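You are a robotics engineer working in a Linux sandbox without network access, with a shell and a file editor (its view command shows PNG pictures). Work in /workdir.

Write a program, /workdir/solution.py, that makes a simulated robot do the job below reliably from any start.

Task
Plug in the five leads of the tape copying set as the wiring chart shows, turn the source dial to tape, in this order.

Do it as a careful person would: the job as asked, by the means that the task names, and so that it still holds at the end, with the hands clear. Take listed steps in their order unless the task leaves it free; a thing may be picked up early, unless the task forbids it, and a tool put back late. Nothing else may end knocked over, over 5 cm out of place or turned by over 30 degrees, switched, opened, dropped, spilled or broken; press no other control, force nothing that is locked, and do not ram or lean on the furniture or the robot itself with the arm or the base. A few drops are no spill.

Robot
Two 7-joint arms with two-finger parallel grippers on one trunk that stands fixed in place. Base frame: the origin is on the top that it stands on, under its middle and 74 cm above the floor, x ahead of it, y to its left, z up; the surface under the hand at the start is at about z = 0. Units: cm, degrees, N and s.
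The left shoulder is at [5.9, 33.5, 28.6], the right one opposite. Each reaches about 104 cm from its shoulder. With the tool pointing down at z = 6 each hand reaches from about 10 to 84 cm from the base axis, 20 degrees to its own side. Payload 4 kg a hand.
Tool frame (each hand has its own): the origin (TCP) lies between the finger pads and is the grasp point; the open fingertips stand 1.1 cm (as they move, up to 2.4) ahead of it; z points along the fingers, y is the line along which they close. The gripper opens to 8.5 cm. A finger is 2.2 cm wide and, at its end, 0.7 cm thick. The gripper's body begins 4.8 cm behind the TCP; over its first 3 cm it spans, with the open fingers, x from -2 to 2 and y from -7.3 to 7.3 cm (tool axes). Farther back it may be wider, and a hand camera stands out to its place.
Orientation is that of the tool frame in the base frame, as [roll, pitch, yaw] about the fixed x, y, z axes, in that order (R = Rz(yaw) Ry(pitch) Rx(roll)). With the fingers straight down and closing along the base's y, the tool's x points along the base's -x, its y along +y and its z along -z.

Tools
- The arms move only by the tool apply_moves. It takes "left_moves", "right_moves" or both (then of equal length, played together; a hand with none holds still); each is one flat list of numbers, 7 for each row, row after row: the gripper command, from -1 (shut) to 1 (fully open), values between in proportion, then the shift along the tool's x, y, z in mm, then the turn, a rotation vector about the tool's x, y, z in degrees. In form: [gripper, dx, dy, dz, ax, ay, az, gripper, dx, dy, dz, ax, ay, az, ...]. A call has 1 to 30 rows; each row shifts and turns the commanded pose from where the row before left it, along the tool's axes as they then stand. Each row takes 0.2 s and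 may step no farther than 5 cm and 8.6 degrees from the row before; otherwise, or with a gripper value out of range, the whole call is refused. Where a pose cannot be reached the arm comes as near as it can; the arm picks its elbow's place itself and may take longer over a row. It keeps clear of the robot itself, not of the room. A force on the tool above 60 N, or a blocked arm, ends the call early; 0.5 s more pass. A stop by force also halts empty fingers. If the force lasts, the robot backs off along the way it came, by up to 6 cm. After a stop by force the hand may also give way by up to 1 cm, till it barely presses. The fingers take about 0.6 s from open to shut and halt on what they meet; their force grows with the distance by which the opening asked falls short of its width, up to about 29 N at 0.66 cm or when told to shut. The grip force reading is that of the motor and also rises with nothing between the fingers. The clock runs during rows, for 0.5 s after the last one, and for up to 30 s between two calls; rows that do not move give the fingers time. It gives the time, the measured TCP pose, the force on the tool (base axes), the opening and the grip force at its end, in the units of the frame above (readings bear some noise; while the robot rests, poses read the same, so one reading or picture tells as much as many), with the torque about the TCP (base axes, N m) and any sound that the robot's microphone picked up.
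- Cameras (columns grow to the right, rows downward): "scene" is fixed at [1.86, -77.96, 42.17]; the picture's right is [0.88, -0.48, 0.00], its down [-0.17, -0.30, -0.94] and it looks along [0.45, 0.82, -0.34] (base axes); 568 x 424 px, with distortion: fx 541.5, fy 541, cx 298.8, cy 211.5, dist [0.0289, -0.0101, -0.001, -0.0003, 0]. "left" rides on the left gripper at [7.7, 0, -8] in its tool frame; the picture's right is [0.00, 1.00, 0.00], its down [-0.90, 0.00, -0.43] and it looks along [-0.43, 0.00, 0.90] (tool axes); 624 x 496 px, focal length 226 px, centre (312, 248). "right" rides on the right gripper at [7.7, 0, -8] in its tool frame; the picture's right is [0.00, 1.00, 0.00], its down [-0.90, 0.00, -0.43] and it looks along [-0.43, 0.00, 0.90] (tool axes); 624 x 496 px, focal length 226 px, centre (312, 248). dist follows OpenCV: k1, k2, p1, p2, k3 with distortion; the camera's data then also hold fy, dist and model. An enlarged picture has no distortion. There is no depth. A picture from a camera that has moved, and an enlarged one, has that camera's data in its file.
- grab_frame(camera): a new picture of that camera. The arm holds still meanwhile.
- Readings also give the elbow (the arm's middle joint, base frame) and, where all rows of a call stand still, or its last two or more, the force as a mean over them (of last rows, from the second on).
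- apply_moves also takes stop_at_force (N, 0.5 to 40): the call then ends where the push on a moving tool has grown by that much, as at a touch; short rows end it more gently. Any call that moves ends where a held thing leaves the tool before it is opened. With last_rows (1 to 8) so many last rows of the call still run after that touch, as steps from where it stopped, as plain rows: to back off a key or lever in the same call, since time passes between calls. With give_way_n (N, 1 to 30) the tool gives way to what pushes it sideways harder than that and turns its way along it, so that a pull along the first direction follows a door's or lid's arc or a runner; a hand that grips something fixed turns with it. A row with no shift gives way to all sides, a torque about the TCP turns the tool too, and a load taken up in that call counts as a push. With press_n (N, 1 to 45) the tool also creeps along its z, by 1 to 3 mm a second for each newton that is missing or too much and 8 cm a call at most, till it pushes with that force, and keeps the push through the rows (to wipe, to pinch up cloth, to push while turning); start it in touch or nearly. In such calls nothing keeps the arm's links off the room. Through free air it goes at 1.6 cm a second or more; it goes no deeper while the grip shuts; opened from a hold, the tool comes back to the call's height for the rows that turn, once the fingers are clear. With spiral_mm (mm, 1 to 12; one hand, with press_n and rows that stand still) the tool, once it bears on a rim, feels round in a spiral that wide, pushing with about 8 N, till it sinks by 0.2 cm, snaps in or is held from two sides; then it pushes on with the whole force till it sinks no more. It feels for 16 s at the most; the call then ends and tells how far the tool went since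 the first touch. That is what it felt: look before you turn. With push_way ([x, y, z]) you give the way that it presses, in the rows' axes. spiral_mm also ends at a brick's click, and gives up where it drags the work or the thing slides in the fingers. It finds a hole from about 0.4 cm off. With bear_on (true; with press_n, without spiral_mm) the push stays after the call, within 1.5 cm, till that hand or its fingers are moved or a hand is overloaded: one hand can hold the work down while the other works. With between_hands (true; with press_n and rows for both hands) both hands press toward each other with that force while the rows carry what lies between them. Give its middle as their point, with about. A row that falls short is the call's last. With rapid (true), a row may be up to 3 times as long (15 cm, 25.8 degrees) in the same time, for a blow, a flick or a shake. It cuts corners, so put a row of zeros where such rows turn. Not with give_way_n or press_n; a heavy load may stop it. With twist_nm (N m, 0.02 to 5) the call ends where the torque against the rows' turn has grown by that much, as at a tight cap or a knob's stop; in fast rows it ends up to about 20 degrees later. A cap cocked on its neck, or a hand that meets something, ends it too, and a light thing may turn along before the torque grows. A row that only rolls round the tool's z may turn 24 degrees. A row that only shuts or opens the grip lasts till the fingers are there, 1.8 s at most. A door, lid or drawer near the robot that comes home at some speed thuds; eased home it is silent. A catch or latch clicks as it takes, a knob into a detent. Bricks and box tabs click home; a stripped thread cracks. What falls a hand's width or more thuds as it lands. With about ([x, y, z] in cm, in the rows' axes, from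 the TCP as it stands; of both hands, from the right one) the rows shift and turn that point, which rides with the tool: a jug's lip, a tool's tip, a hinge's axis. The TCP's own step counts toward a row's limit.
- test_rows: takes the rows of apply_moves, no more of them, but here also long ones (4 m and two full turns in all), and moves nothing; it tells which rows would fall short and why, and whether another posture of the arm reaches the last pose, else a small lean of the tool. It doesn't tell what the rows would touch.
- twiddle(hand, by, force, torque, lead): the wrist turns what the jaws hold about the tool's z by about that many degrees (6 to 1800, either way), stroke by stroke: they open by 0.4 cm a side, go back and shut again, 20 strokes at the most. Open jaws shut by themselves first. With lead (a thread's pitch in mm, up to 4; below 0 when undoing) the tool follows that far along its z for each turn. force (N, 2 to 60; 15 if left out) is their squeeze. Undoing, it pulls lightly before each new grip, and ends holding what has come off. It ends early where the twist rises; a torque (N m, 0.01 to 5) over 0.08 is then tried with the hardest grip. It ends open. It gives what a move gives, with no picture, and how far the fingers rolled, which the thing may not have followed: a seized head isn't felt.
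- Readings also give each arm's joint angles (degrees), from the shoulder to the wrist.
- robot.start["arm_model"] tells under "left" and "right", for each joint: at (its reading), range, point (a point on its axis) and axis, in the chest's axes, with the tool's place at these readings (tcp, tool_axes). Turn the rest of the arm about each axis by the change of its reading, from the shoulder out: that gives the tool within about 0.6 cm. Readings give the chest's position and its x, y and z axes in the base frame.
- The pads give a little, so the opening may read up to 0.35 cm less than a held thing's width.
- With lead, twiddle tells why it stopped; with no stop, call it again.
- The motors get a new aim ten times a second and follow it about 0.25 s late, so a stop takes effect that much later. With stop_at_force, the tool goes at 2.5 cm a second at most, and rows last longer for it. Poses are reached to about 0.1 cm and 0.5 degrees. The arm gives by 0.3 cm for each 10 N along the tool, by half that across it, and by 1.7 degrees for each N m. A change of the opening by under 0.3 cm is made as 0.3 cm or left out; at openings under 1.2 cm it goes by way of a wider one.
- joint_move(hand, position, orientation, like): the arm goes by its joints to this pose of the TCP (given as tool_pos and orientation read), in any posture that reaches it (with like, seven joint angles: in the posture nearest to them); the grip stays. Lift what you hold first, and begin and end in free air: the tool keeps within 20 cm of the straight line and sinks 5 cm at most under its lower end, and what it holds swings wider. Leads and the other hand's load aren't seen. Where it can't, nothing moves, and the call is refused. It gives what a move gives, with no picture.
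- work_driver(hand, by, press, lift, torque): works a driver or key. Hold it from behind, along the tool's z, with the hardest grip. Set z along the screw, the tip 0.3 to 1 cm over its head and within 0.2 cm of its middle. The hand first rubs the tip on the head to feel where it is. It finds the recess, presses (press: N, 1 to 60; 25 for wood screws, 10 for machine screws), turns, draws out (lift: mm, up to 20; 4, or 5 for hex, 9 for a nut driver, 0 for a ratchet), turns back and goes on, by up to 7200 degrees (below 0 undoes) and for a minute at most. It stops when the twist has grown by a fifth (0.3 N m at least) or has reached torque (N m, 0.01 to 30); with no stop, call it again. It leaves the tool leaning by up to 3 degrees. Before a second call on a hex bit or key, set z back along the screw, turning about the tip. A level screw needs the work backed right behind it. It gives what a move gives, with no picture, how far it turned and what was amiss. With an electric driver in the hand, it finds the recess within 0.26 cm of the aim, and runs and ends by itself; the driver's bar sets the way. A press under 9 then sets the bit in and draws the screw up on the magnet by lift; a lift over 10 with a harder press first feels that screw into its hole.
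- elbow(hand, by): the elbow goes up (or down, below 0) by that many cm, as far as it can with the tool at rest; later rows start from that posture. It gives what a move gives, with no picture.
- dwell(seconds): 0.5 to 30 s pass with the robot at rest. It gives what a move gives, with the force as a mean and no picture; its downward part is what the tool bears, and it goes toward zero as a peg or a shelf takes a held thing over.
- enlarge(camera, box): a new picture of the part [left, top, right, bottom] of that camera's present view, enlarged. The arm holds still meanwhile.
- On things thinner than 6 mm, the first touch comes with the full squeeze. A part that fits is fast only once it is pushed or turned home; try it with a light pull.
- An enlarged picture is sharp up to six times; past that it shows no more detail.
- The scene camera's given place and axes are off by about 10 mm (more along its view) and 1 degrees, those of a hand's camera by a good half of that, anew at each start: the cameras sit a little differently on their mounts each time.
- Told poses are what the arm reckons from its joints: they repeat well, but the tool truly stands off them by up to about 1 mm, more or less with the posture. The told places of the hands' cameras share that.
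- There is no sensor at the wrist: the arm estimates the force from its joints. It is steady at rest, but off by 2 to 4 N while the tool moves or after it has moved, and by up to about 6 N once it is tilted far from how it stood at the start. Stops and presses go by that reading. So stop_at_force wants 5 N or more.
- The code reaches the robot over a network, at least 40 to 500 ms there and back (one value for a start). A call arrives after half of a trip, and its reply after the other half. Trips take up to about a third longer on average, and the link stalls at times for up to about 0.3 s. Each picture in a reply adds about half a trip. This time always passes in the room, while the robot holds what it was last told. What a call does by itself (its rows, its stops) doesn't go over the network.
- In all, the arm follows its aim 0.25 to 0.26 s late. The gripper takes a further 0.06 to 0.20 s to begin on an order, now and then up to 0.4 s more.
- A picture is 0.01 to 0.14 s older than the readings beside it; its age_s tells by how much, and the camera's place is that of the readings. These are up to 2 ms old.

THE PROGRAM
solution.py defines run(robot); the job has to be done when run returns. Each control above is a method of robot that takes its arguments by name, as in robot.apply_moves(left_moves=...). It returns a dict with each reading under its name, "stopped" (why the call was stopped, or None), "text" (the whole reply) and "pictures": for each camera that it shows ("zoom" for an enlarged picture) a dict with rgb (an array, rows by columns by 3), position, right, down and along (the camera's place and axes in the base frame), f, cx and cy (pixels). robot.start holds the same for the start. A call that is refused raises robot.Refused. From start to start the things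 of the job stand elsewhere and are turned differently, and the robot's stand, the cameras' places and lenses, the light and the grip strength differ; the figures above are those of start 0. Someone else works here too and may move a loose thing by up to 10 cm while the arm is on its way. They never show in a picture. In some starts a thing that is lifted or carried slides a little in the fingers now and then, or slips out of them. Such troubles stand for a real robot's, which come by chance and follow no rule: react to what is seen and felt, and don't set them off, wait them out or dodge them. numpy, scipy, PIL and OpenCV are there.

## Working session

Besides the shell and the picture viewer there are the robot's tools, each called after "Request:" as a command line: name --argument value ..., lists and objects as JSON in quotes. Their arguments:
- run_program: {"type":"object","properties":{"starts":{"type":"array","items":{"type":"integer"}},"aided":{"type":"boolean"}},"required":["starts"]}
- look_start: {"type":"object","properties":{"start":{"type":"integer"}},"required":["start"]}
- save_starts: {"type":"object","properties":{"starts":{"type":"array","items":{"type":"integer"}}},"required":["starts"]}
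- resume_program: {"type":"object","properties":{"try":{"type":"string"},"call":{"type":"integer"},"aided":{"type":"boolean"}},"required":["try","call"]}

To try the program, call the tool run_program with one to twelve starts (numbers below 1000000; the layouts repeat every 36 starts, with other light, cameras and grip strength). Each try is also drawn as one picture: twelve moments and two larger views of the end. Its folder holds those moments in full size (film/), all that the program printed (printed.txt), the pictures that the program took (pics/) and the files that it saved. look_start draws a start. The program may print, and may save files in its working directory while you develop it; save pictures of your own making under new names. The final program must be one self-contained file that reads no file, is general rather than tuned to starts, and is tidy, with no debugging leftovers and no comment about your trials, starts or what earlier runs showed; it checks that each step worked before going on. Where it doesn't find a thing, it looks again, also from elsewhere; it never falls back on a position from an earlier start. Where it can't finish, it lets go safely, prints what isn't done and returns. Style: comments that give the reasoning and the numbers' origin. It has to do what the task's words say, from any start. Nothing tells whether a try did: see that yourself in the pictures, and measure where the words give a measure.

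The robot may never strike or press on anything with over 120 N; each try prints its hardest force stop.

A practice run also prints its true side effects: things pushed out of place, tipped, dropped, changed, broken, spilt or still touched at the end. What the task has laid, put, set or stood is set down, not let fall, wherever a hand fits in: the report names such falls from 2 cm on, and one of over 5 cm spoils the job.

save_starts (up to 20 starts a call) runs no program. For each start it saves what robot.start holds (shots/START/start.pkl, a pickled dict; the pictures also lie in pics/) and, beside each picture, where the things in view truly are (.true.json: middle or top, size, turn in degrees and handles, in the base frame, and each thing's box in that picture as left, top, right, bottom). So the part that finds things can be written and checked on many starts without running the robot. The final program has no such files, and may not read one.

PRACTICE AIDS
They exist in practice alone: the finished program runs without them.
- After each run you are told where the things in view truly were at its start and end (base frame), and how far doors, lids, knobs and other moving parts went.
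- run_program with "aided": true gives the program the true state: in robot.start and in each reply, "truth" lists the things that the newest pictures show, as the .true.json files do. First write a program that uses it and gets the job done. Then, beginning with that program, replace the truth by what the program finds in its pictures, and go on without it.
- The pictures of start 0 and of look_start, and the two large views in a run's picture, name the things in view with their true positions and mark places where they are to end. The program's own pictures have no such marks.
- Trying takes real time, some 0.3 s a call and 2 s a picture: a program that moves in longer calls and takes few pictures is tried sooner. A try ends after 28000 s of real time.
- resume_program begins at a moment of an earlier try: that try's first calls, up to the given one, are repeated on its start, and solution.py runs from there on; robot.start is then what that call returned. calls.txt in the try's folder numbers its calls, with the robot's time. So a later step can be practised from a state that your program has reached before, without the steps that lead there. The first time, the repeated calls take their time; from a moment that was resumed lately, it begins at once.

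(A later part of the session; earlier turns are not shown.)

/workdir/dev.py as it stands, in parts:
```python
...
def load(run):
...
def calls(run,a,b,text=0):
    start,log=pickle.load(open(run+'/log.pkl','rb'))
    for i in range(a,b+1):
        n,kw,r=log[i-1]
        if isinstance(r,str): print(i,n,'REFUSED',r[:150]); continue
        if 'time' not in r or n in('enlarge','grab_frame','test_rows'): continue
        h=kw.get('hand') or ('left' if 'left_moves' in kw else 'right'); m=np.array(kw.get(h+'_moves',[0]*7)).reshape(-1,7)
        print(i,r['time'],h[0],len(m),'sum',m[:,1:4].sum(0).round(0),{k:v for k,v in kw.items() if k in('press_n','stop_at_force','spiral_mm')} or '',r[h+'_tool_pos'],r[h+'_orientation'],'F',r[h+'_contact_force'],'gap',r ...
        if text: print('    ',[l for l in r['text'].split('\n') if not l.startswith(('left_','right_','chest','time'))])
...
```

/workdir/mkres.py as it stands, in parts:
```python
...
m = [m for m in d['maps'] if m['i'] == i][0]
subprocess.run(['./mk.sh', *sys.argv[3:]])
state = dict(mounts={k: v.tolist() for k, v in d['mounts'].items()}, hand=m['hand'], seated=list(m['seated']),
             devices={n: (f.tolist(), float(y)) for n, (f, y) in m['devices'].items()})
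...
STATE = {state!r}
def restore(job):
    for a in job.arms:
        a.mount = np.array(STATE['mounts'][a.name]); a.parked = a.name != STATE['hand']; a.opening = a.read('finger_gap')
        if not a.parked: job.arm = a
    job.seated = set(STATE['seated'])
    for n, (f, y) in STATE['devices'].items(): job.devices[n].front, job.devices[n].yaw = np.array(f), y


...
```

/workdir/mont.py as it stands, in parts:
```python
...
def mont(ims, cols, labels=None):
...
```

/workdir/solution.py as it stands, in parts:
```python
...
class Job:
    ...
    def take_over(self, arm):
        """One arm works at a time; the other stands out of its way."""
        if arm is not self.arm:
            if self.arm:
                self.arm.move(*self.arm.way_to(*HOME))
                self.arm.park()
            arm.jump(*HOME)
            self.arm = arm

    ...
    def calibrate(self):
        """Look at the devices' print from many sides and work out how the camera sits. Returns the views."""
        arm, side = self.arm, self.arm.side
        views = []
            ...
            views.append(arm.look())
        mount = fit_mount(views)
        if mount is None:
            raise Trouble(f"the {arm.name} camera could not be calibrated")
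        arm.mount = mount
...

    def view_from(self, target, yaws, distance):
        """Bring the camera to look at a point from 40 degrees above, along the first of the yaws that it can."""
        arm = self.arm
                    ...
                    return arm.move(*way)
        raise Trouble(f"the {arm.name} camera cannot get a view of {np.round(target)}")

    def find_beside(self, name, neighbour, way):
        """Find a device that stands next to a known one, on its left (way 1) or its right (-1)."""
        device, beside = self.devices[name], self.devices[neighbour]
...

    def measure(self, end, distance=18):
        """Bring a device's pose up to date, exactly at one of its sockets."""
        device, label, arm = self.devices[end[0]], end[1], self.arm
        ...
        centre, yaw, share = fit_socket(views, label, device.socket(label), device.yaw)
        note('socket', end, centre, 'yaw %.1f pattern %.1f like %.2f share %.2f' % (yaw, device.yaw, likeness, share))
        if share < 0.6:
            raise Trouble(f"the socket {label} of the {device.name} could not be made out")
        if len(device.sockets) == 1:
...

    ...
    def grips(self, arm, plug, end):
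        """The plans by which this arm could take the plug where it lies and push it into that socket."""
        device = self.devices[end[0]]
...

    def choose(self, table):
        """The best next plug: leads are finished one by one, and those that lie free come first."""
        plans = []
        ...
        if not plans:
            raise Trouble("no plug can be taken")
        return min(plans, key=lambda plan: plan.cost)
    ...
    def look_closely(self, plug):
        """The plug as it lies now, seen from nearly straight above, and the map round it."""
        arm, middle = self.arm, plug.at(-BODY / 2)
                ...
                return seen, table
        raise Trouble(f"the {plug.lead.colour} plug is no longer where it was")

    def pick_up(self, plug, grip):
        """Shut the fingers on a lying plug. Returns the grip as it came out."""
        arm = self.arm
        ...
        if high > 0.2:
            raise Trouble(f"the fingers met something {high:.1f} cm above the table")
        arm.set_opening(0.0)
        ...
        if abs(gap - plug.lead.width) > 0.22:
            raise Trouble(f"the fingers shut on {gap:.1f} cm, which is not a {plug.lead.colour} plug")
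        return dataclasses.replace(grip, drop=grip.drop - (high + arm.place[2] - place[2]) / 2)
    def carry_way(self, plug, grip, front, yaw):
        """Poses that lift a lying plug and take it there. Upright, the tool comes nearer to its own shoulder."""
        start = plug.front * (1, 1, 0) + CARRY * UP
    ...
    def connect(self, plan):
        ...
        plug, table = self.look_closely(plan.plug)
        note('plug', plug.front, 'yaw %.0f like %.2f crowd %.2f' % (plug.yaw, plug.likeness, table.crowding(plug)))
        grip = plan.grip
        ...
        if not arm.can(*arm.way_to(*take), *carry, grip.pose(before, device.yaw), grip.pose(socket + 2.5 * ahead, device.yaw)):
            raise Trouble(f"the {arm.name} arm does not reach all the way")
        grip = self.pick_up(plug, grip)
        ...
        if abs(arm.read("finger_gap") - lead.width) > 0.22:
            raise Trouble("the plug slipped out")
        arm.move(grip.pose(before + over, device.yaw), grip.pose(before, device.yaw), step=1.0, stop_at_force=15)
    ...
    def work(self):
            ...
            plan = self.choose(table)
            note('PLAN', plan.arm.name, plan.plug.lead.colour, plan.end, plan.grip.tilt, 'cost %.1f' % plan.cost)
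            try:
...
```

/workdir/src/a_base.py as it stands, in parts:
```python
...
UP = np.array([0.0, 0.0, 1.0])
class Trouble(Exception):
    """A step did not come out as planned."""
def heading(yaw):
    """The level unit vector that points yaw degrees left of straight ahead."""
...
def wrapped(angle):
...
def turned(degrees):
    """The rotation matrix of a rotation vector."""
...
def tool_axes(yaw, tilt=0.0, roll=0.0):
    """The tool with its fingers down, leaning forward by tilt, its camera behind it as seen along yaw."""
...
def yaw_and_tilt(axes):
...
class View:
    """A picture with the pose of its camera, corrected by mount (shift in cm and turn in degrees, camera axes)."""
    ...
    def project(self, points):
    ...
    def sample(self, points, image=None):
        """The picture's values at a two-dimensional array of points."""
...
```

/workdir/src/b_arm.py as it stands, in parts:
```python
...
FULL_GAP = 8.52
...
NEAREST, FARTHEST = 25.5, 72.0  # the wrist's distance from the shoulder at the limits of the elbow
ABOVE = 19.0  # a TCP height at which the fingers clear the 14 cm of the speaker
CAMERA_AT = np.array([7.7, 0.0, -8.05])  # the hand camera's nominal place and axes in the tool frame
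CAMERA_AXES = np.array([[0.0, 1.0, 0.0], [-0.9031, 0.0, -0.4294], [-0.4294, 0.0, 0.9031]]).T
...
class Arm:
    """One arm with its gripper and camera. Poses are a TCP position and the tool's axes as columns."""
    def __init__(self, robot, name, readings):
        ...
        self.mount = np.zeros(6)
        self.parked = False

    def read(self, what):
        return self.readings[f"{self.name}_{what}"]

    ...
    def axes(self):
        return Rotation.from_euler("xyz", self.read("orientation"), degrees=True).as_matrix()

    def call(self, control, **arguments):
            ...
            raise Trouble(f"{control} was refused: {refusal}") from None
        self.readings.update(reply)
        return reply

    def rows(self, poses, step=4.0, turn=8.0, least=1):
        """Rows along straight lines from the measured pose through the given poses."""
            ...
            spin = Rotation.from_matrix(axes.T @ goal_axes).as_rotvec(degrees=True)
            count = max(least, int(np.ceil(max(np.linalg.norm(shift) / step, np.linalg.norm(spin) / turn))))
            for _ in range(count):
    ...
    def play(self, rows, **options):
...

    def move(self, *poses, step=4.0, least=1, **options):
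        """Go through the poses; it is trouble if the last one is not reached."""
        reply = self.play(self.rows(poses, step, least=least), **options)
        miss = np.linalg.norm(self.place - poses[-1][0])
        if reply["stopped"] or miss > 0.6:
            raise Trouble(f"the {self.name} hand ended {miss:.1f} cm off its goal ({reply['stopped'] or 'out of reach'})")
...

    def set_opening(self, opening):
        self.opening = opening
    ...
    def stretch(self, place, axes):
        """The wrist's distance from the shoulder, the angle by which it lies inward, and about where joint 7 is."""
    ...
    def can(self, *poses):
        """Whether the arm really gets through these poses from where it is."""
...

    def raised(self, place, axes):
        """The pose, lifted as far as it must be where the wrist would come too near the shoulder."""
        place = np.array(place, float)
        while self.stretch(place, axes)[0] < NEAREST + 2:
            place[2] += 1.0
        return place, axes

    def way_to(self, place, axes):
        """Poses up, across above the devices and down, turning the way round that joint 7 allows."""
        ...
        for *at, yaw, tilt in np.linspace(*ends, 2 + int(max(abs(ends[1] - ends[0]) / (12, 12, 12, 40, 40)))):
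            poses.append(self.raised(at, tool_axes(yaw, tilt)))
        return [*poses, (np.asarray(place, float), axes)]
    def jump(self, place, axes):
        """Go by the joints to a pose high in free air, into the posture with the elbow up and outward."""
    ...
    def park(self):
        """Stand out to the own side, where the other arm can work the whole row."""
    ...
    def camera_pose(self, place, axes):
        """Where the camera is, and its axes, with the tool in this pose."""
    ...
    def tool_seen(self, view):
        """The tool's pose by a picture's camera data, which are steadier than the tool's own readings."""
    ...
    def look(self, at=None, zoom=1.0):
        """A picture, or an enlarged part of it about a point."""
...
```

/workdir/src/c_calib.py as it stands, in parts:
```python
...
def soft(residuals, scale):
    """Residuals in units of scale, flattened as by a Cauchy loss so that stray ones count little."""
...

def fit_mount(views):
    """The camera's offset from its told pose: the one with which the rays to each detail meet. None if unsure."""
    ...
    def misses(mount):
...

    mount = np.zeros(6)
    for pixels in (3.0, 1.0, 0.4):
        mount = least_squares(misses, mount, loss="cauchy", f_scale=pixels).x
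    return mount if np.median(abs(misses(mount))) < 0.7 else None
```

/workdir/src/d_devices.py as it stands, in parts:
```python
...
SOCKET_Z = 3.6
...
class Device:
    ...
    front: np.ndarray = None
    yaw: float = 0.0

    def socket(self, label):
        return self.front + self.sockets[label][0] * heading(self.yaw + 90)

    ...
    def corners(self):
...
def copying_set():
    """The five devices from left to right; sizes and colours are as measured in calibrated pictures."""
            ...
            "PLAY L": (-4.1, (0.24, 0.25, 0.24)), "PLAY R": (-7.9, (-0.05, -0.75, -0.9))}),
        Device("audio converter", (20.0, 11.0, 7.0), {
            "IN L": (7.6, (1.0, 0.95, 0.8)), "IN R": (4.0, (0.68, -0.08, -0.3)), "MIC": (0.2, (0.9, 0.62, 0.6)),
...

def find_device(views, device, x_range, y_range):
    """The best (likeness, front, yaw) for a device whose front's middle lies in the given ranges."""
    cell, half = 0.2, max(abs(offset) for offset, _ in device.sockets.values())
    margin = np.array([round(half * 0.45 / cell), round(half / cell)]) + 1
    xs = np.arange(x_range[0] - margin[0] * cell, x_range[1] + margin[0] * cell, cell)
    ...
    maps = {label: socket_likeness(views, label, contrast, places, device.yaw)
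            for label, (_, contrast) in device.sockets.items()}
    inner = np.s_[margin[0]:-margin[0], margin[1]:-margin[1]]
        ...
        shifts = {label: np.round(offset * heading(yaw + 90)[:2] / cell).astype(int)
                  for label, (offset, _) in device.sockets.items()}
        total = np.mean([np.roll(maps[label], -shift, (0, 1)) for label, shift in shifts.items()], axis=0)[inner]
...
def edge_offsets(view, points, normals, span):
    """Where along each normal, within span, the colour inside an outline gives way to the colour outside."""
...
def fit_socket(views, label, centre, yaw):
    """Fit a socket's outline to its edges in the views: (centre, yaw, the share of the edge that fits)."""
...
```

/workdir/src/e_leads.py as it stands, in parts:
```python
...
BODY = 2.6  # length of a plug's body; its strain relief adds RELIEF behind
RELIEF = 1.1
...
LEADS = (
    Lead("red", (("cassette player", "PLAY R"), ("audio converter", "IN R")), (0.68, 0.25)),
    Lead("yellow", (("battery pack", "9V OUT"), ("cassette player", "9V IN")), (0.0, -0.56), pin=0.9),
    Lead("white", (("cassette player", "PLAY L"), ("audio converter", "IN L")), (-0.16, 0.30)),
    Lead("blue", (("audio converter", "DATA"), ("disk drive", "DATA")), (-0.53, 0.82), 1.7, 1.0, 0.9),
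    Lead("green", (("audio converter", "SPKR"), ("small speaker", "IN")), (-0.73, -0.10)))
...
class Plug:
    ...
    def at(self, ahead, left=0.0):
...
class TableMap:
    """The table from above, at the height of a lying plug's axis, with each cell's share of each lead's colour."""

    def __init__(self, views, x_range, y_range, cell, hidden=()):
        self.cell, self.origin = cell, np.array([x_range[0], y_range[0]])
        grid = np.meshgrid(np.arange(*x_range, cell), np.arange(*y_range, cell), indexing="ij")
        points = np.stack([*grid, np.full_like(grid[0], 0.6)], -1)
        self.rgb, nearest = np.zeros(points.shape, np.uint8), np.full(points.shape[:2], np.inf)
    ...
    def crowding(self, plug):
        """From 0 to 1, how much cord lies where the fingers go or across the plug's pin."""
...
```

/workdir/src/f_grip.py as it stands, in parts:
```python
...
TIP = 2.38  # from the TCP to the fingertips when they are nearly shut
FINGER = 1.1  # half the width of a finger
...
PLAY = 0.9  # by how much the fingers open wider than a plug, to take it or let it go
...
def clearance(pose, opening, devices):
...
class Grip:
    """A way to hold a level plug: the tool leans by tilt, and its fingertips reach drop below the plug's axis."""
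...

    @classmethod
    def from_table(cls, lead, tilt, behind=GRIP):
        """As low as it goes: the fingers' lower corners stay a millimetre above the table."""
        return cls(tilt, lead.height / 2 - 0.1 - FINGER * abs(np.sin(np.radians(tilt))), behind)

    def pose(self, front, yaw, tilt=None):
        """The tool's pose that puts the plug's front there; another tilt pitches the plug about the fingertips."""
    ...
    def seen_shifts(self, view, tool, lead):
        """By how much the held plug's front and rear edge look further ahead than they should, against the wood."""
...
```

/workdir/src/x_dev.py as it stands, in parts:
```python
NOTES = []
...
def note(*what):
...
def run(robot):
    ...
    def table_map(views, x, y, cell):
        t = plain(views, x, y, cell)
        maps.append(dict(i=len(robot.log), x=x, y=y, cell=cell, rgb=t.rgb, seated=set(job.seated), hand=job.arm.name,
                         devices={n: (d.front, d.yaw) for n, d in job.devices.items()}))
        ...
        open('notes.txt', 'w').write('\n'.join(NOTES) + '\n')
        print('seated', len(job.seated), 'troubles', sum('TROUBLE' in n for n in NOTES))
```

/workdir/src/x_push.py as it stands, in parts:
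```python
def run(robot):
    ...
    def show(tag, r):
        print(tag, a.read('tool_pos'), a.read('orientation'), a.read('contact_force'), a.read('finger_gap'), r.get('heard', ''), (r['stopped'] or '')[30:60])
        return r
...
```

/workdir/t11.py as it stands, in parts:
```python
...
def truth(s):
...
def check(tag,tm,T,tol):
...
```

```bash
cd /workdir && python3 - <<'E'
s=open('src/c_calib.py').read()
s=s.replace('''def fit_mount(views):''','''def on_tool(view, mount):
    """The view with its camera's pose given in the tool frame."""
    return View(dict(view.picture, position=CAMERA_AT, **dict(zip(("right", "down", "along"), CAMERA_AXES.T))), mount)


def pad_pixels(views, mount):
    """Where the far edges of the two open pads show; the median of the views leaves out what lies behind them."""
    pixels = []
    for side in (1, -1):
        edge = np.linspace((-FINGER, side * FULL_GAP / 2, -2.0), (-FINGER, side * FULL_GAP / 2, -0.2), 8)
        inward = np.tile((0.0, -side, 0.0), (len(edge), 1))
        offset = np.median([np.median(edge_offsets(on_tool(view, mount), edge, inward, 0.5)) for view in views])
        pixels.append(on_tool(views[0], mount).project(edge.mean(0) + offset * inward[0]))
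    return np.array(pixels)


def fit_mount(views):''')
s=s.replace('''    mount = np.zeros(6)
    for pixels in (3.0, 1.0, 0.4):
        mount = least_squares(misses, mount, loss="cauchy", f_scale=pixels).x
''','''    def off_middle(mount, pads):
        view = on_tool(views[0], mount)
        rays = view.rays(pads)
        return np.mean(view.eye[1] + rays[:, 1] * (-FINGER - view.eye[0]) / rays[:, 0])

    mount = np.zeros(6)
    for pixels in (3.0, 1.0, 0.4):
        mount = least_squares(misses, mount, loss="cauchy", f_scale=pixels).x
    # The details leave a turn and a shift sideways hard to tell apart. The TCP is midway between the pads.
    pads = pad_pixels(views, mount)
    mount = least_squares(lambda m: np.r_[soft(misses(m), 0.4), off_middle(m, pads) / PADW], mount).x
''')
open('src/c_calib.py','w').write(s)
E
cat > t19.py <<'E'
from dev import *
import dev
from t11 import truth, check
import t11; t11.V=False
R={}
for run in sorted(glob.glob('runs/006*'))+['runs/009_start10','runs/009_start0']:
  L=load(run); s=run.split('start')[1]; T=truth(s); x=[t for t in T if 'dial' in t['name']][0]['pivot'][0]
  for h in('left','right'):
    P=[l for l in L if l['hand']==h]
    V=[View(l['pic'],np.zeros(6)) for l in P if not l['zoom']][:8]
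    out=[]
    for w in (1e3,.01,.003):
        dev.PADW=w; m=fit_mount(V)
        tm=TableMap([View(V[0].picture,m)],(20,x-8),(-40,40),.07)
        e=np.array(check('',tm,T,1)); out.append(np.median(e[:,:2],0)); R.setdefault(w,[]).append(out[-1])
    print(run[5:],h,len(e),*out,m)
for w in R: print(w,np.sqrt(np.mean(np.square(R[w]),0))*10)
E
time python3 t19.py
```

```text
006_start13 left 8 [0.11 0.15] [0.12 0.15] [0.15 0.07] [-0.52 -0.16  0.01 -0.62  0.04 -0.11]
006_start13 right 8 [-0.01 -0.07] [-0.01 -0.04] [-0.01 -0.04] [ 0.02  0.13 -0.42  0.09 -0.3  -0.24]
006_start19 left 8 [-0.01  0.04] [-0.01  0.03] [-0.01  0.03] [-0.61 -0.72 -0.44 -0.38 -0.51 -0.25]
006_start19 right 8 [-0.07 -0.25] [-0.06 -0.25] [-0.06 -0.23] [-0.23  0.68 -0.89  0.01 -0.07  0.26]
006_start22 left 8 [-0.11  0.16] [-0.1   0.16] [-0.09  0.16] [-0.07 -0.36 -0.77  0.36  0.61 -0.45]
006_start22 right 8 [-0.07  0.08] [-0.07  0.08] [-0.07  0.09] [-0.21  0.45 -0.23 -0.63  0.1  -0.17]
006_start26 left 8 [-0.16  0.15] [-0.13  0.12] [-0.12  0.12] [ 0.07 -0.12  1.58  0.09 -0.21  0.22]
006_start26 right 8 [-0.01  0.05] [-0.01  0.05] [-0.01  0.05] [0.25 0.36 1.23 0.05 0.16 0.64]
006_start8 left 10 [0.13 0.03] [0.13 0.03] [0.13 0.03] [ 0.22 -0.11  0.72  0.12  0.44 -0.24]
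006_start8 right 10 [ 0.12 -0.04] [ 0.12 -0.04] [ 0.11 -0.04] [ 0.06 -0.09  0.72 -0.24  0.09 -0.01]
009_start10 left 10 [-0.13  0.05] [-0.13  0.05] [-0.13  0.04] [ 0.05 -0.32 -0.26 -0.25 -0.14  0.11]
009_start10 right 10 [0.09 0.22] [0.08 0.19] [0.08 0.19] [ 0.12  0.05  0.63 -0.09 -0.21 -0.03]
009_start0 left 10 [-0.09 -0.08] [-0.1  -0.09] [-0.1  -0.07] [ 0.26  0.3   0.15 -0.08 -0.28  0.35]
009_start0 right 10 [0.01 0.01] [-0.    0.01] [-0. -0.] [-0.01  0.68 -1.25  0.58 -0.54  0.06]
1000.0 [0.94 1.22]
0.01 [0.89 1.15]
0.003 [0.91 1.05]
real	1m47.584s
user	1m49.649s
sys	0m8.164s
```

```bash
cd /workdir && python3 - <<'E'
s=open('src/c_calib.py').read()
a=s.index('def on_tool'); b=s.index('def fit_mount')
s=s[:a]+s[b:]
a=s.index('    def off_middle'); b=s.index('    mount = np.zeros(6)')
s=s[:a]+s[b:]
a=s.index('    # The details leave'); b=s.index('    return mount if')
s=s[:a]+s[b:]
open('src/c_calib.py','w').write(s)
E
tail -22 src/c_calib.py; python3 - <<'E'
from dev import *
import json
from t11 import truth
print([t for t in truth(10) if 'dial' in t['name']])
ims=[]
for run in ['runs/009_start10','runs/009_start0']:
    d=pickle.load(open(run+'/dev.pkl','rb')); L=load(run); T=truth(run.split('start')[1]); p=np.array([t for t in T if 'dial' in t['name']][0]['pivot'])
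    for i in (0,5,7):
        v=View(L[i]['pic'],d['mounts']['left']); c=v.project(p).astype(int)
        ims.append(cv2.resize(v.rgb[max(c[1]-50,0):c[1]+50,c[0]-70:c[0]+70,::-1],(420,300),interpolation=cv2.INTER_CUBIC))
cv2.imwrite('v/a.png',mont(ims,3))
E
```

```text
def fit_mount(views):
    """The camera's offset from its told pose: the one with which the rays to each detail meet. None if unsure."""
    matches = matched_features(views)
    if len(matches) < 150:
        return None
    first, second = matches[:, 0].astype(int), matches[:, 1].astype(int)

    def misses(mount):
        fitted = [View(view.picture, mount) for view in views]
        eyes, a, b = np.array([view.eye for view in fitted]), np.zeros((len(first), 3)), np.zeros((len(first), 3))
        for index, view in enumerate(fitted):
            a[first == index] = view.rays(matches[first == index, 2:4])
            b[second == index] = view.rays(matches[second == index, 4:6])
        across_a, across_b = np.cross(eyes[second] - eyes[first], a), np.cross(eyes[second] - eyes[first], b)
        return FOCAL * (across_a * b).sum(1) / np.sqrt((across_a ** 2 + across_b ** 2).sum(1))

    mount = np.zeros(6)
    for pixels in (3.0, 1.0, 0.4):
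        mount = least_squares(misses, mount, loss="cauchy", f_scale=pixels).x
    return mount if np.median(abs(misses(mount))) < 0.7 else None
[{'name': 'source dial', 'centre': [52.2, -6.5, 8.1], 'handles': [[52.2, -6.5, 8.6]], 'moves': 'turns', 'axis': [0.0, 0.0, -1.0], 'pivot': [52.2, -6.5, 7.0], 'now': 0.0, 'shut_open': [0.0, 120.0], 'box': [363, 266, 379, 282]}]
```

View /workdir/v/a.png

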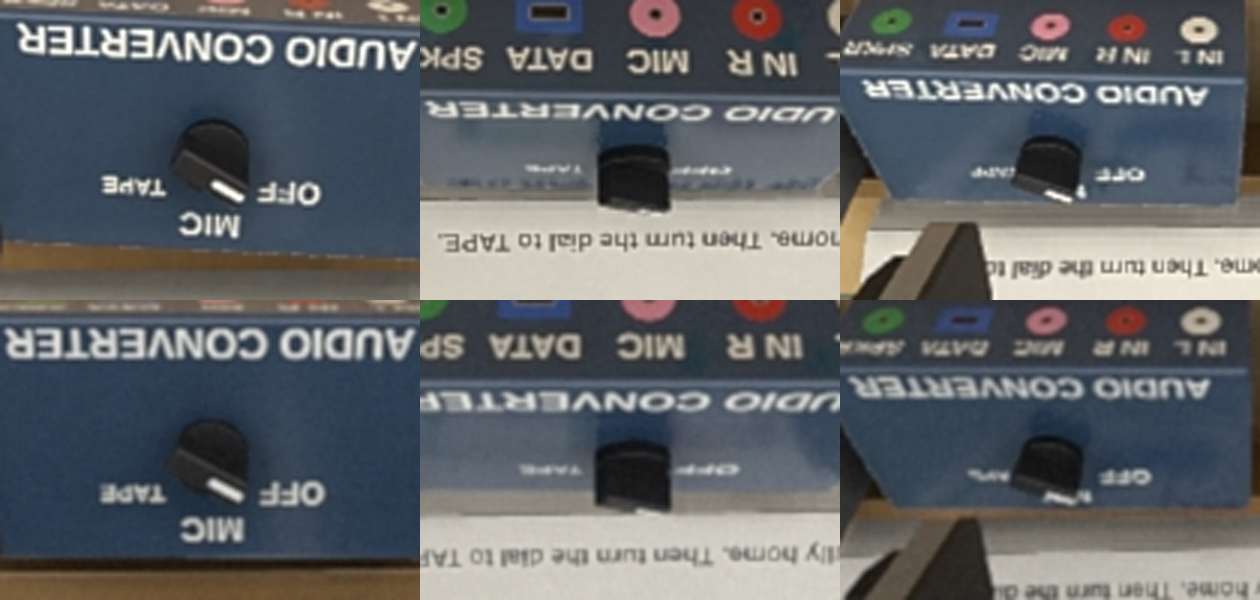

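```bash
cd /workdir && python3 - <<'E'
import re
s=open('src/b_arm.py').read()
s=s.replace('''        self.parked = False

    def read''','''        self.parked = False
        self.snapped = False  # set when a plug is heard to go home

    def read''')
s=s.replace('''        self.readings.update(reply)
        return reply
''','''        self.readings.update(reply)
        self.snapped |= "snap" in str(reply.get("heard"))
        return reply
''')
s=s.replace('''        reply = self.play(self.rows(poses, step, least=least), **options)
        miss = np.linalg.norm(self.place - poses[-1][0])
''','''        reply = self.play(self.rows(poses, step), **options)
        if not reply["stopped"] and np.linalg.norm(self.place - poses[-1][0]) > 0.25:
            reply = self.play(self.rows(poses[-1:], step), **options)  # a load had held the hand off its aim
        miss = np.linalg.norm(self.place - poses[-1][0])
''')
s=s.replace('def move(self, *poses, step=4.0, least=1, **options):','def move(self, *poses, step=4.0, **options):')
s=s.replace('def rows(self, poses, step=4.0, turn=8.0, least=1):','def rows(self, poses, step=4.0, turn=8.0):')
s=s.replace('count = max(least, int(','count = max(1, int(')
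s=s.replace('''    def set_opening(self''','''    def shift(self, by):
        """Move the aim by one short step, whatever load there is on the hand."""
        return self.play(self.rows([(self.place + by, self.axes)]))

    def drive(self, way, distance):
        """Push a started plug on, by distance at the most, till it snaps home; then take the load off.

        The arm gives unevenly, so a plain push also loads the plug sideways, which jams it. Each step therefore
        yields to the side load, by about two thirds of the arm's own give."""
        start, ordered = self.place, np.zeros(3)
        most = PUSH / max(-self.axes[2, 2], 0.7)
        for _ in range(18):
            force = np.array(self.read("contact_force"))
            push = -force @ way
            step = np.clip((most - push) * 0.05, 0, 0.3) * way + (force + push * way) * (0.04, 0.04, 0.03)
            if self.snapped or (self.place - start) @ way > distance or np.linalg.norm(step) < 0.03:
                break
            ordered += step
            stopped = self.shift(step)["stopped"]
            note('   step', (self.place - start) @ turned([0, 0, yaw_and_tilt(self.axes)[0]]), self.read("contact_force"), self.snapped or '', stopped or '')
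            if stopped:
                return
        self.shift(self.place - start - ordered - 0.1 * way)

    def set_opening(self''')
s=s.replace('''        """The pose, lifted as far as it must be where the wrist would come too near the shoulder."""
        place = np.array(place, float)
        while self.stretch(place, axes)[0] < NEAREST + 2:
            place[2] += 1.0
''','''        """The pose, lifted where the wrist would come too near the shoulder and drawn in where it is too far."""
        place = np.array(place, float)
        while self.stretch(place, axes)[0] < NEAREST + 2:
            place[2] += 1.0
        while self.stretch(place, axes)[0] > FARTHEST - 1:
            place -= heading(-self.side * self.stretch(place, axes)[1])
''')
s=s.replace('def raised(','def reachable(').replace('self.raised(','self.reachable(')
s=s.replace('''ABOVE = 19.0''','''PUSH = 30.5  # the hardest level push that the wrist bears with the tool upright
ABOVE = 19.0''')
open('src/b_arm.py','w').write(s)

s=open('src/d_devices.py').read()
s=s.replace('''def find_device(views, device, x_range, y_range):
    """The best (likeness, front, yaw) for a device whose front's middle lies in the given ranges."""
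    cell, half = 0.2, max(abs(offset) for offset, _ in device.sockets.values())''','''def find_device(views, device, x_range, y_range):
    """The best (likeness, front, yaw) for a device whose front's middle lies in the given ranges."""
    free = {label: socket for label, socket in device.sockets.items() if label not in device.plugged}
    cell, half = 0.2, max(abs(offset) for offset, _ in free.values())''')
s=s.replace('''            for label, (_, contrast) in device.sockets.items()}''','''            for label, (_, contrast) in free.items()}''')
s=s.replace('''                  for label, (offset, _) in device.sockets.items()}''','''                  for label, (offset, _) in free.items()}''')
s=s.replace('''    yaw: float = 0.0

    def socket''','''    yaw: float = 0.0
    plugged: dict = dataclasses.field(default_factory=dict)  # label: whether the plug in that socket is home

    def socket''')
s+='''

DIAL_BACK = 5.9  # from the converter's front to the axis of its dial
DIAL_TOP = 9.2
TAPE = -60.0  # where the pointer stands at TAPE, from the converter's own heading; OFF is at 60 and MIC at 0


def read_dial(view, converter):
    """The way that the dial's white pointer shows, and a point on it, from a view straight down."""
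    middle = (converter.front + DIAL_BACK * heading(converter.yaw)) * (1, 1, 0) + DIAL_TOP * UP
    flat = np.stack(np.meshgrid(*[np.arange(-1.8, 1.8, 0.04)] * 2, indexing="ij"), -1)
    light = view.sample(middle + flat @ np.eye(3)[:2]).min(-1)
    on_knob = np.linalg.norm(flat, axis=-1) < 1.6
    white = on_knob & (light > (np.median(light[on_knob]) + light[on_knob].max()) / 2)
    _, labels, stats, _ = cv2.connectedComponentsWithStats(white.astype(np.uint8))
    stripe = flat[labels == 1 + stats[1:, cv2.CC_STAT_AREA].argmax()]
    spreads, ways = np.linalg.eigh(np.cov(stripe.T))
    way = ways[:, 1] * np.sign(ways[:, 1] @ stripe.mean(0))
    note('dial', stripe.mean(0), np.sqrt(12 * spreads), np.degrees(np.arctan2(way[1], way[0])).round(1))
    if not (0.7 < np.sqrt(12 * spreads[1]) < 1.6 and np.sqrt(12 * spreads[0]) < 0.6):
        raise Trouble("the dial's pointer could not be made out")
    return np.degrees(np.arctan2(way[1], way[0])), middle + np.r_[stripe.mean(0) - 0.8 * way, 0]
'''
open('src/d_devices.py','w').write(s)

s=open('src/e_leads.py').read()
s=s.replace('''    def __init__(self, views, x_range, y_range, cell, hidden=()):''','''    def __init__(self, views, x_range, y_range, cell, hidden=(), height=0.6):''')
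s=s.replace('np.full_like(grid[0], 0.6)','np.full_like(grid[0], height)')
open('src/e_leads.py','w').write(s)

s=open('src/f_grip.py').read()
s=s.replace('''    def pose(self, front''','''    @classmethod
    def behind_body(cls, tilt):
        """On the thin strain relief: the fingers' front edges bear on the back of the body and cannot slip."""
        return cls(tilt, max(0.7, 0.2 + FINGER * np.sin(np.radians(tilt))), BODY + FINGER * np.cos(np.radians(tilt)) + 0.3)

    def pose(self, front''')
open('src/f_grip.py','w').write(s)
E
cat > src/g_job.py <<'E'


# ---------------------------------------------------------------- the job

CARRY = 5.0  # height of a carried plug's axis: over the plugged cords, and low in case it slips
STAGE = 9.0  # this far before a device, the camera sees a held plug against the wood
GATE = 0.45  # a plug meets its socket's catch this far short of home
HOME = (np.array([34.0, 0.0, 38.0]), tool_axes(0, -10))  # from here a hand camera sees all the leads


@dataclass
class Plan:
    arm: Arm
    plug: Plug
    end: tuple
    grip: Grip
    cost: float


class Job:
    def __init__(self, robot):
        readings = dict(robot.start)
        self.arms = [Arm(robot, name, readings) for name in ("left", "right")]
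        self.arm = None
        self.devices = copying_set()
        self.failures = collections.Counter()
        self.tries = 0  # how often the present step has failed; a repeated look is taken from elsewhere
        self.dial_set = False

    @property
    def placed(self):
        return [device for device in self.devices.values() if device.front is not None]

    def state(self, end):
        """True where the plug is home, False where it is only started, None where the socket is empty."""
        return self.devices[end[0]].plugged.get(end[1])

    def take_over(self, arm):
        """One arm works at a time; the other stands out of its way."""
        if arm is not self.arm:
            if self.arm:
                self.arm.move(*self.arm.way_to(*HOME))
                self.arm.park()
            self.arm = None
            arm.jump(*HOME)
            self.arm = arm

    def nearest_arm(self, place):
        """The arm at work, unless the place lies well over on the other's side."""
        return self.arm if self.arm.side * place[1] > -15 else self.arms[self.arm.side > 0]

    def persist(self, step, *arguments):
        """Do a step, with up to four tries."""
        for self.tries in range(4):
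            try:
                result = step(*arguments)
                self.tries = 0
                return result
            except Trouble as trouble:
                note('TROUBLE', step.__name__, trouble)
                self.let_go()
                last = trouble
        self.tries = 0
        raise last

    def let_go(self):
        """Lay down what the hand holds, open it and go up."""
        arm = self.arm
        if arm is None or arm.place[2] > ABOVE - 1:
            return
        if arm.opening == 0 and arm.read("finger_gap") > 0.2:
            arm.push(-UP, max(0.1, arm.place[2] - TIP - 0.1), 7)
        if arm.opening < 1:
            arm.set_opening(arm.read("finger_gap") + PLAY)
        arm.shift(6 * UP)

    # ------------------------------------------------------------ looking

    def calibrate(self):
        """Look at the devices' print from many sides and work out how the camera sits. Returns the views."""
        arm, side = self.arm, self.arm.side
        views = []
        for x, y, z, yaw, tilt, roll in ((45, 0, 24, 0, -10, 0), (42, -4, 24, 75, 0, 0), (35, -16, 18, 35, 30, 0),
                                         (34, -14, 24, 0, 20, 0), (36, -4, 18, 0, 20, -25), (36, -4, 17, 0, 45, 0),
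                                         (36, 10, 19, -30, 25, 0), (34, 8, 24, 0, 20, 0)):
            arm.move(([x, side * y - 5, z + self.tries], tool_axes(side * yaw, tilt, side * roll)))
            views.append(arm.look())
        mount = fit_mount(views)
        if mount is None:
            raise Trouble(f"the {arm.name} camera could not be calibrated")
        arm.mount = mount
        return [View(view.picture, mount) for view in views[3::2]]

    def view_from(self, target, yaws, distance):
        """Bring the camera to look at a point from 40 degrees above, along the first of the yaws that it can."""
        arm = self.arm
        if arm.opening < FULL_GAP:
            arm.set_opening(FULL_GAP)
        yaws = np.asarray(yaws) + (0, 12, -12, 24)[self.tries % 4]
        for farther, yaw, tilt in itertools.product((0, 4, 8), yaws, (20, 10, 0, 30)):
            axes = tool_axes(yaw, tilt)
            eye = target + (distance + farther) * (0.643 * UP - 0.766 * heading(yaw))
            pose = eye - axes @ CAMERA_AT, axes
            if arm.ease(pose) > 1 and clearance(pose, FULL_GAP, self.placed) > 2.0:
                way = arm.way_to(*pose)
                if np.linalg.norm(arm.place - pose[0]) < 14 and all(
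                        clearance(((arm.place + pose[0]) / 2, tool), FULL_GAP, self.placed) > 1.5 for tool in (arm.axes, axes)):
                    way = [pose]
                if arm.can(*way):
                    return arm.move(*way)
        raise Trouble(f"the {arm.name} camera cannot get a view of {np.round(target)}")

    def view_above(self, target, yaw):
        """Bring the camera as nearly straight above a point as the arm's reach allows."""
        arm = self.arm
        poses = []
        for tilt, height in itertools.product((0, 10, 20), (ABOVE + 3 * (self.tries % 2), ABOVE - 3)):
            axes = tool_axes(yaw, tilt)
            poses.append(arm.reachable((target - axes @ CAMERA_AT) * (1, 1, 0) + height * UP, axes))
        for pose in sorted(poses, key=lambda pose: np.linalg.norm((arm.camera_pose(*pose)[0] - target)[:2]) // 2):
            if clearance(pose, arm.opening, self.placed) > 2.0 and arm.can(*arm.way_to(*pose)):
                return arm.move(*arm.way_to(*pose))
        raise Trouble(f"the {arm.name} camera cannot get above {np.round(target)}")

    def find(self, device, guess):
        """Find a device within a hand's width of a guess."""
        views, way = [], np.sign(guess[1])
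        for yaws in ((0, 15 * way), (30 * way, -20 * way)):
            self.view_from(guess, yaws, 30)
            views.append(self.arm.look(guess, 2 if self.tries < 2 else 1.3))
        spread = np.array([-1, 1]) * (9 + 2 * self.tries)
        likeness, front, yaw = find_device(views, device, guess[0] + spread, guess[1] + spread)
        if likeness < 0.4:
            raise Trouble(f"the {device.name} was not found")
        device.front, device.yaw = front, yaw

    def find_beside(self, device, neighbour, way):
        """Find a device that stands next to a known one, on its left (way 1) or its right (-1)."""
        self.find(device, neighbour.front + way * ((device.size[0] + neighbour.size[0]) / 2 + 4) * heading(90))
        if len(device.sockets) == 1:
            self.measure(device, *device.sockets, 24)

    def measure(self, device, label, distance=18):
        """Bring a device's pose up to date, exactly at one of its sockets."""
        arm, spread = self.arm, np.array([-3.5, 3.5])
        for lost in (False, True):
            if lost:
                self.find(device, device.front)
            self.view_from(device.socket(label), device.yaw + np.array([0, 10, -10]) * arm.side, distance)
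            likeness, front, yaw = find_device([arm.look(device.front, 1.6 if len(device.sockets) > 1 else 3)], device,
                                               device.front[0] + spread, device.front[1] + spread)
            if likeness > 0.4:
                break
        device.front, device.yaw = front, yaw
        views = [arm.look(device.socket(label), 5)]
        self.view_from(device.socket(label), device.yaw + np.array([35, -35, 20, -20]) * arm.side, distance)
        views.append(arm.look(device.socket(label), 5))
        centre, yaw, share = fit_socket(views, label, device.socket(label), device.yaw)
        note('socket', device.name, label, centre, 'yaw %.1f pattern %.1f like %.2f share %.2f' % (yaw, device.yaw, likeness, share))
        if share < 0.6:
            raise Trouble(f"the socket {label} of the {device.name} could not be made out")
        if len(device.sockets) == 1:
            device.yaw = yaw
        device.front = device.front + (centre - device.socket(label)) * (1, 1, 0)

    def table_map(self, views, x_range, y_range, cell):
        hidden = [device.corners() for device in self.placed]
        box = np.array(list(itertools.product((-BODY - RELIEF, 0), (-1.1, 1.1), (-0.8, 0.8))))
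        for device in self.placed:
            hidden += [device.socket(label) + box @ turned([0, 0, device.yaw]).T for label in device.plugged]
        return TableMap(views, x_range, y_range, cell, hidden)

    def survey(self):
        arm = self.arm
        arm.move(*arm.way_to(*HOME))
        return self.table_map([arm.look([28, y, 0], 2) for y in (-26, 26)], (8, 52), (-58, 58), 0.1)

    def look_closely(self, plug):
        """The plug as it lies now, seen from nearly straight above, and the map round it."""
        middle = plug.at(-BODY / 2)
        self.view_above(middle - 3 * heading(plug.yaw), plug.yaw)
        table = self.table_map([self.arm.look(middle, 4)], middle[0] + np.array([-9, 9]), middle[1] + np.array([-9, 9]), 0.05)
        for seen in table.plugs(plug.lead):
            if np.linalg.norm(seen.front - plug.front) < 1.5 and abs(wrapped(seen.yaw - plug.yaw)) < 20:
                return seen, table
        raise Trouble(f"the {plug.lead.colour} plug is no longer where it was")

    def short_of_home(self, lead, end):
        """By how much the plug in a socket stands out of it, seen from above; None where there is no plug."""
        device = self.devices[end[0]]
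        socket, ahead = device.socket(end[1]), heading(device.yaw)
        self.take_over(self.nearest_arm(socket))
        self.view_above(socket - 2 * ahead, device.yaw)
        table = TableMap([self.arm.look(socket - 2 * ahead, 5)], socket[0] + np.array([-9, 3]), socket[1] + np.array([-6, 6]),
                         0.05, [other.corners() for other in self.placed], SOCKET_Z)
        for plug in table.plugs(lead):
            short, aside = ((socket - plug.front) @ turned([0, 0, device.yaw]))[:2]
            if abs(short) < lead.pin + 0.3 and abs(aside) < 0.6 and abs(wrapped(plug.yaw - device.yaw)) < 20:
                note('short', end, '%.2f aside %.2f like %.2f' % (short, aside, plug.likeness))
                return short
        note('short', end, None)
        return None

    # ------------------------------------------------------------ planning

    def grips(self, arm, plug, end):
        """The plans by which this arm could take the plug where it lies and push it into that socket."""
        device = self.devices[end[0]]
        socket, ahead = device.socket(end[1]), heading(device.yaw)
        opening = plug.lead.width + PLAY
        for tilt in (0, 4, 8, 12, 15, 18, 22):
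            grip = Grip.from_table(plug.lead, tilt)
            take, seat = grip.pose(plug.front, plug.yaw), grip.pose(socket + 0.5 * ahead, device.yaw)
            ease = arm.ease(take, grip.pose(socket - 2.5 * ahead, device.yaw), seat)
            turn = abs(arm.stretch(*take)[2] - arm.stretch(*seat)[2])
            if ease > 0.5 and turn < 200 and clearance(take, opening, self.placed) > 0.5 \
                    and clearance(grip.pose(socket, device.yaw), opening, self.placed) > 0.3:
                cost = abs(tilt - 10) / 20 + 2 / ease + abs(wrapped(plug.yaw - device.yaw)) / 180 + 0.1 * (arm is not self.arm) \
                    + self.failures[arm.name, end, tilt] + 0.5 * self.failures[arm.name, end]
                yield Plan(arm, plug, end, grip, cost)

    def choose(self, table):
        """The best next plug: leads are finished one by one, and those that lie free come first."""
        plans = []
        for rank, lead in enumerate(LEADS):
            ends = [end for end in lead.ends if self.state(end) is None]
            plugs = sorted(table.plugs(lead)[:len(ends)], key=lambda plug: -plug.at(-BODY - RELIEF)[1]) if ends else []
            if len(plugs) < len(ends):
                note('MISSING', lead.colour)
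                continue
            sockets = [self.devices[name].socket(label) for name, label in ends]
            for index, (plug, end) in enumerate(zip(plugs, ends)):
                cost = rank * 0.7 + 4 * (len(ends) - 1) + 6 * table.crowding(plug)
                if len(ends) == 2:
                    # The plug on the side to which the lead must go leads the way, so that the cord is not crossed.
                    leftward = sum(socket[1] for socket in sockets) > sum(other.front[1] for other in plugs)
                    cost += 1.5 * (leftward == bool(index))
                for arm in self.arms:
                    plans += [dataclasses.replace(plan, cost=plan.cost + cost) for plan in self.grips(arm, plug, end)]
        if not plans:
            raise Trouble("no plug can be taken")
        return min(plans, key=lambda plan: plan.cost)

    # ------------------------------------------------------------ handling things

    def settle(self, device):
        """Slide a device back against the batten behind it, which then holds it against the push of a plug."""
        arm, ahead = self.arm, heading(device.yaw)
        # The shut fingers push below the sockets; the devices slide at 9 to 14 N.
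        for tilt in (15, 10, 5):
            place, axes = Grip(tilt, 1.6, FINGER + 1.0).pose(device.front, device.yaw)
            if arm.ease((place, axes)) > 0.5:
                break
        arm.move(*arm.way_to(place + 4 * UP, axes))
        arm.set_opening(0.0)
        arm.move((place, axes), step=1.0, stop_at_force=10)
        arm.push(ahead, 5.0, 22)
        gone = (arm.place - place) @ ahead - 1.0
        note('settled', device.name, '%.1f' % gone)
        device.front = device.front + gone * ahead
        arm.shift(-1.5 * ahead)
        arm.shift(6 * UP)

    def pick_up(self, plug, grip):
        """Shut the fingers on a lying plug. Returns the grip as it came out."""
        arm = self.arm
        place, axes = grip.pose(plug.front, plug.yaw)
        arm.set_opening(plug.lead.width + PLAY)
        arm.move(*arm.way_to(place + 2.5 * UP, axes))
        arm.play(arm.rows([(place, axes)], step=0.5), stop_at_force=10)
        high = arm.place[2] - place[2]
        if high > 0.2:
            raise Trouble(f"the fingers met something {high:.1f} cm above the table")
        arm.set_opening(0.0)
        gap = arm.read("finger_gap")
        note('picked gap %.2f high %.2f grip %.1f' % (gap, high, arm.read('grasp_force')))
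        if abs(gap - plug.lead.width) > 0.22:
            arm.set_opening(max(gap, plug.lead.width) + PLAY)
            raise Trouble(f"the fingers shut on {gap:.1f} cm, which is not a {plug.lead.colour} plug")
        return dataclasses.replace(grip, drop=grip.drop - (high + arm.place[2] - place[2]) / 2)

    def carry_way(self, plug, grip, front, yaw):
        """Poses that lift a lying plug and take it there. Upright, the tool comes nearer to its own shoulder."""
        start = plug.front * (1, 1, 0) + CARRY * UP
        turn = wrapped(yaw - plug.yaw)
        poses = [grip.pose(start, plug.yaw)]
        for share in np.linspace(0, 1, 5)[1:]:
            choices = [grip.pose(start + share * (front - start), plug.yaw + share * turn, tilt) for tilt in np.arange(grip.tilt, -12, -4)]
            poses.append(max(choices, key=lambda pose: min(self.arm.ease(pose), 1.5)))
        return poses

    def release(self, ahead):
        """Let go of a plug in a socket and rise clear of it."""
        self.arm.set_opening(2.6)
        self.arm.shift(4 * UP - 0.5 * ahead)

    def connect(self, plan):
        """Take a plug from the table and push it into its socket."""
        self.take_over(plan.arm)
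        arm, lead, grip = self.arm, plan.plug.lead, plan.grip
        device, label = self.devices[plan.end[0]], plan.end[1]
        self.measure(device, label)
        socket, ahead = device.socket(label), heading(device.yaw)
        plug, table = self.look_closely(plan.plug)
        note('plug', plug.front, 'yaw %.0f like %.2f crowd %.2f' % (plug.yaw, plug.likeness, table.crowding(plug)))
        before, over = socket - (lead.pin + 0.7) * ahead, (CARRY - SOCKET_Z) * UP
        carry = self.carry_way(plug, grip, socket - STAGE * ahead + over, device.yaw)
        if not arm.can(*arm.way_to(*grip.pose(plug.front, plug.yaw)), *carry, grip.pose(before, device.yaw),
                       grip.pose(socket + ahead, device.yaw)):
            raise Trouble(f"the {arm.name} arm does not reach all the way")
        grip = self.pick_up(plug, grip)
        arm.move(*carry, step=2.0, stop_at_force=15)
        view = arm.look(arm.place + arm.axes[:, 2] * 2, 5)
        front, rear = grip.seen_shifts(view, arm.tool_seen(view), lead)
        note('held %.2f %.2f gap %.2f' % (front, rear, arm.read("finger_gap")))
        if abs(arm.read("finger_gap") - lead.width) > 0.22:
            raise Trouble("the plug slipped out")
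        if self.tries < 2 and (abs(front - rear) > 0.3 or abs((front + rear) / 2 + 0.15) > 0.45):
            raise Trouble("the plug sits askew in the fingers")
        arm.move(grip.pose(before + over, device.yaw), grip.pose(before, device.yaw), step=1.0, stop_at_force=15)
        arm.move(grip.pose(before + 0.2 * ahead, device.yaw))
        arm.snapped = False
        arm.push(ahead, lead.pin + 2.0, 15)
        short = (grip.pose(socket, device.yaw)[0] - arm.place) @ ahead
        note('pushed short %.2f' % short, arm.read('contact_force'), arm.snapped)
        if not arm.snapped and short > (lead.pin + GATE) / 2 + 0.1:
            arm.shift(-5 * ahead)
            raise Trouble(f"the plug missed the socket {label}")
        arm.drive(ahead, short + 0.3)
        note('DONE' if arm.snapped else 'STARTED', plan.end, arm.read('contact_force'))
        device.plugged[label] = arm.snapped
        self.release(ahead)

    def press_home(self, lead, end):
        """Push a started plug home from behind its body, where the pads slid on it."""
        device, label = self.devices[end[0]], end[1]
        socket, ahead = device.socket(label), heading(device.yaw)
        short = self.short_of_home(lead, end)
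        if short is None:
            del device.plugged[label]
            return
        # The more the tool leans, the harder the wrist can push.
        for tilt, arm in itertools.product((10, 0) if not self.failures[end] else (35, 25, 10, 0), sorted(self.arms, key=lambda arm: arm is not self.arm)):
            place, axes = Grip.behind_body(tilt).pose(socket - short * ahead, device.yaw)
            if arm.ease((place, axes), (place + 2 * ahead, axes)) > 1:
                break
        self.failures[end] += 1
        self.take_over(arm)
        arm.set_opening(2.6)
        arm.move(*arm.way_to(place + 3 * UP, axes))
        arm.move((place, axes), step=1.0, stop_at_force=10)
        arm.set_opening(0.0)
        arm.snapped = False
        note('regrip tilt', tilt, arm.name, arm.read('finger_gap'))
        arm.drive(ahead, short + 1.2)
        note('DONE' if arm.snapped else 'STARTED', end, arm.read('contact_force'))
        device.plugged[label] = arm.snapped or (short < GATE / 2 and self.failures[end] > 1)
        self.release(ahead)

    def look_at_dial(self):
        converter = self.devices["audio converter"]
        middle = converter.front + DIAL_BACK * heading(converter.yaw) + (DIAL_TOP - SOCKET_Z) * UP
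        self.view_above(middle - 3 * heading(converter.yaw), converter.yaw)
        return read_dial(self.arm.look(middle, 6), converter)

    def turn_dial(self):
        """Take the dial by its bar and turn it to TAPE, which is its end stop."""
        goal = self.devices["audio converter"].yaw + TAPE
        yaw, middle = self.look_at_dial()
        if abs(wrapped(yaw - goal)) > 6:
            place = middle + (TIP - 1.2) * UP
            turn = [(place, tool_axes(angle)) for angle in np.linspace(yaw, goal - 3, 4)]
            self.take_over(max(self.arms, key=lambda arm: arm.ease(*turn) * (-1) ** self.tries))
            arm = self.arm
            arm.set_opening(2.6)
            arm.move(*arm.way_to(place + 3 * UP, turn[0][1]))
            arm.move(turn[0], step=1.0, stop_at_force=10)
            arm.set_opening(0.0)
            note('dial gap', arm.read('finger_gap'), arm.name, arm.read('contact_force'))
            reply = arm.play(arm.rows(turn[1:], turn=4.5), twist_nm=0.8)
            note('turned', arm.read('orientation'), arm.read('moment'), arm.read('contact_force'), reply.get('heard'), reply['stopped'])
            arm.set_opening(2.6)
            arm.shift(5 * UP)
            yaw, _ = self.look_at_dial()
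            if abs(wrapped(yaw - goal)) > 6:
                raise Trouble(f"the dial stands {abs(wrapped(yaw - goal)):.0f} degrees off TAPE")
        self.dial_set = True

    # ------------------------------------------------------------ the steps in their order

    def set_up(self):
        """Calibrate the cameras, find the devices and settle them, each half of the row with its own arm."""
        battery, player, converter, drive, speaker = self.devices.values()
        for arm in self.arms:
            arm.park()
        self.take_over(self.arms[0])
        _, converter.front, converter.yaw = find_device(self.persist(self.calibrate), converter, (30.0, 56.0), (-40.0, 30.0))
        self.persist(self.find_beside, player, converter, 1)
        self.persist(self.find_beside, battery, player, 1)
        for device in (battery, player):
            self.persist(self.settle, device)
        self.take_over(self.arms[1])
        self.persist(self.calibrate)
        self.persist(self.find_beside, drive, converter, -1)
        self.persist(self.find_beside, speaker, drive, -1)
        for device in (speaker, drive, converter):
            self.persist(self.settle, device)

    def next_plug(self):
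        for lead in LEADS:
            for end in lead.ends:
                if self.state(end) is False and self.failures[end] < 4:
                    return self.press_home(lead, end)
        plan = self.choose(self.survey())
        note('PLAN', plan.arm.name, plan.plug.lead.colour, plan.end, plan.grip.tilt, 'cost %.1f' % plan.cost)
        self.failures.update([(plan.arm.name, plan.end), (plan.arm.name, plan.end, plan.grip.tilt)])
        self.connect(plan)

    def work(self):
        self.set_up()
        for _ in range(20):
            if all(self.state(end) for lead in LEADS for end in lead.ends):
                break
            self.persist(self.next_plug)
        for lead in LEADS:
            for end in lead.ends:
                self.short_of_home(lead, end)
        self.persist(self.turn_dial)
E
python3 - <<'E'
s=open('/workdir/src/x_dev.py').read()
s=s.replace("seated=set(job.seated)","plugged={n: dict(d.plugged) for n, d in job.devices.items()}")
s=s.replace("print('seated', len(job.seated),","print('seated', sum(sum(d.plugged.values()) for d in job.devices.values()), 'dial', job.dial_set, 'started', sum('STARTED' in n for n in NOTES),")
open('/workdir/src/x_dev.py','w').write(s)
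s=open('/workdir/mkres.py').read()
s=s.replace("seated=list(m['seated'])","plugged=m['plugged']").replace("    job.seated = set(STATE['seated'])\n","    for n, p in STATE['plugged'].items(): job.devices[n].plugged = p\n")
open('/workdir/mkres.py','w').write(s)
E
./mk.sh
```

```text
(no output)
```

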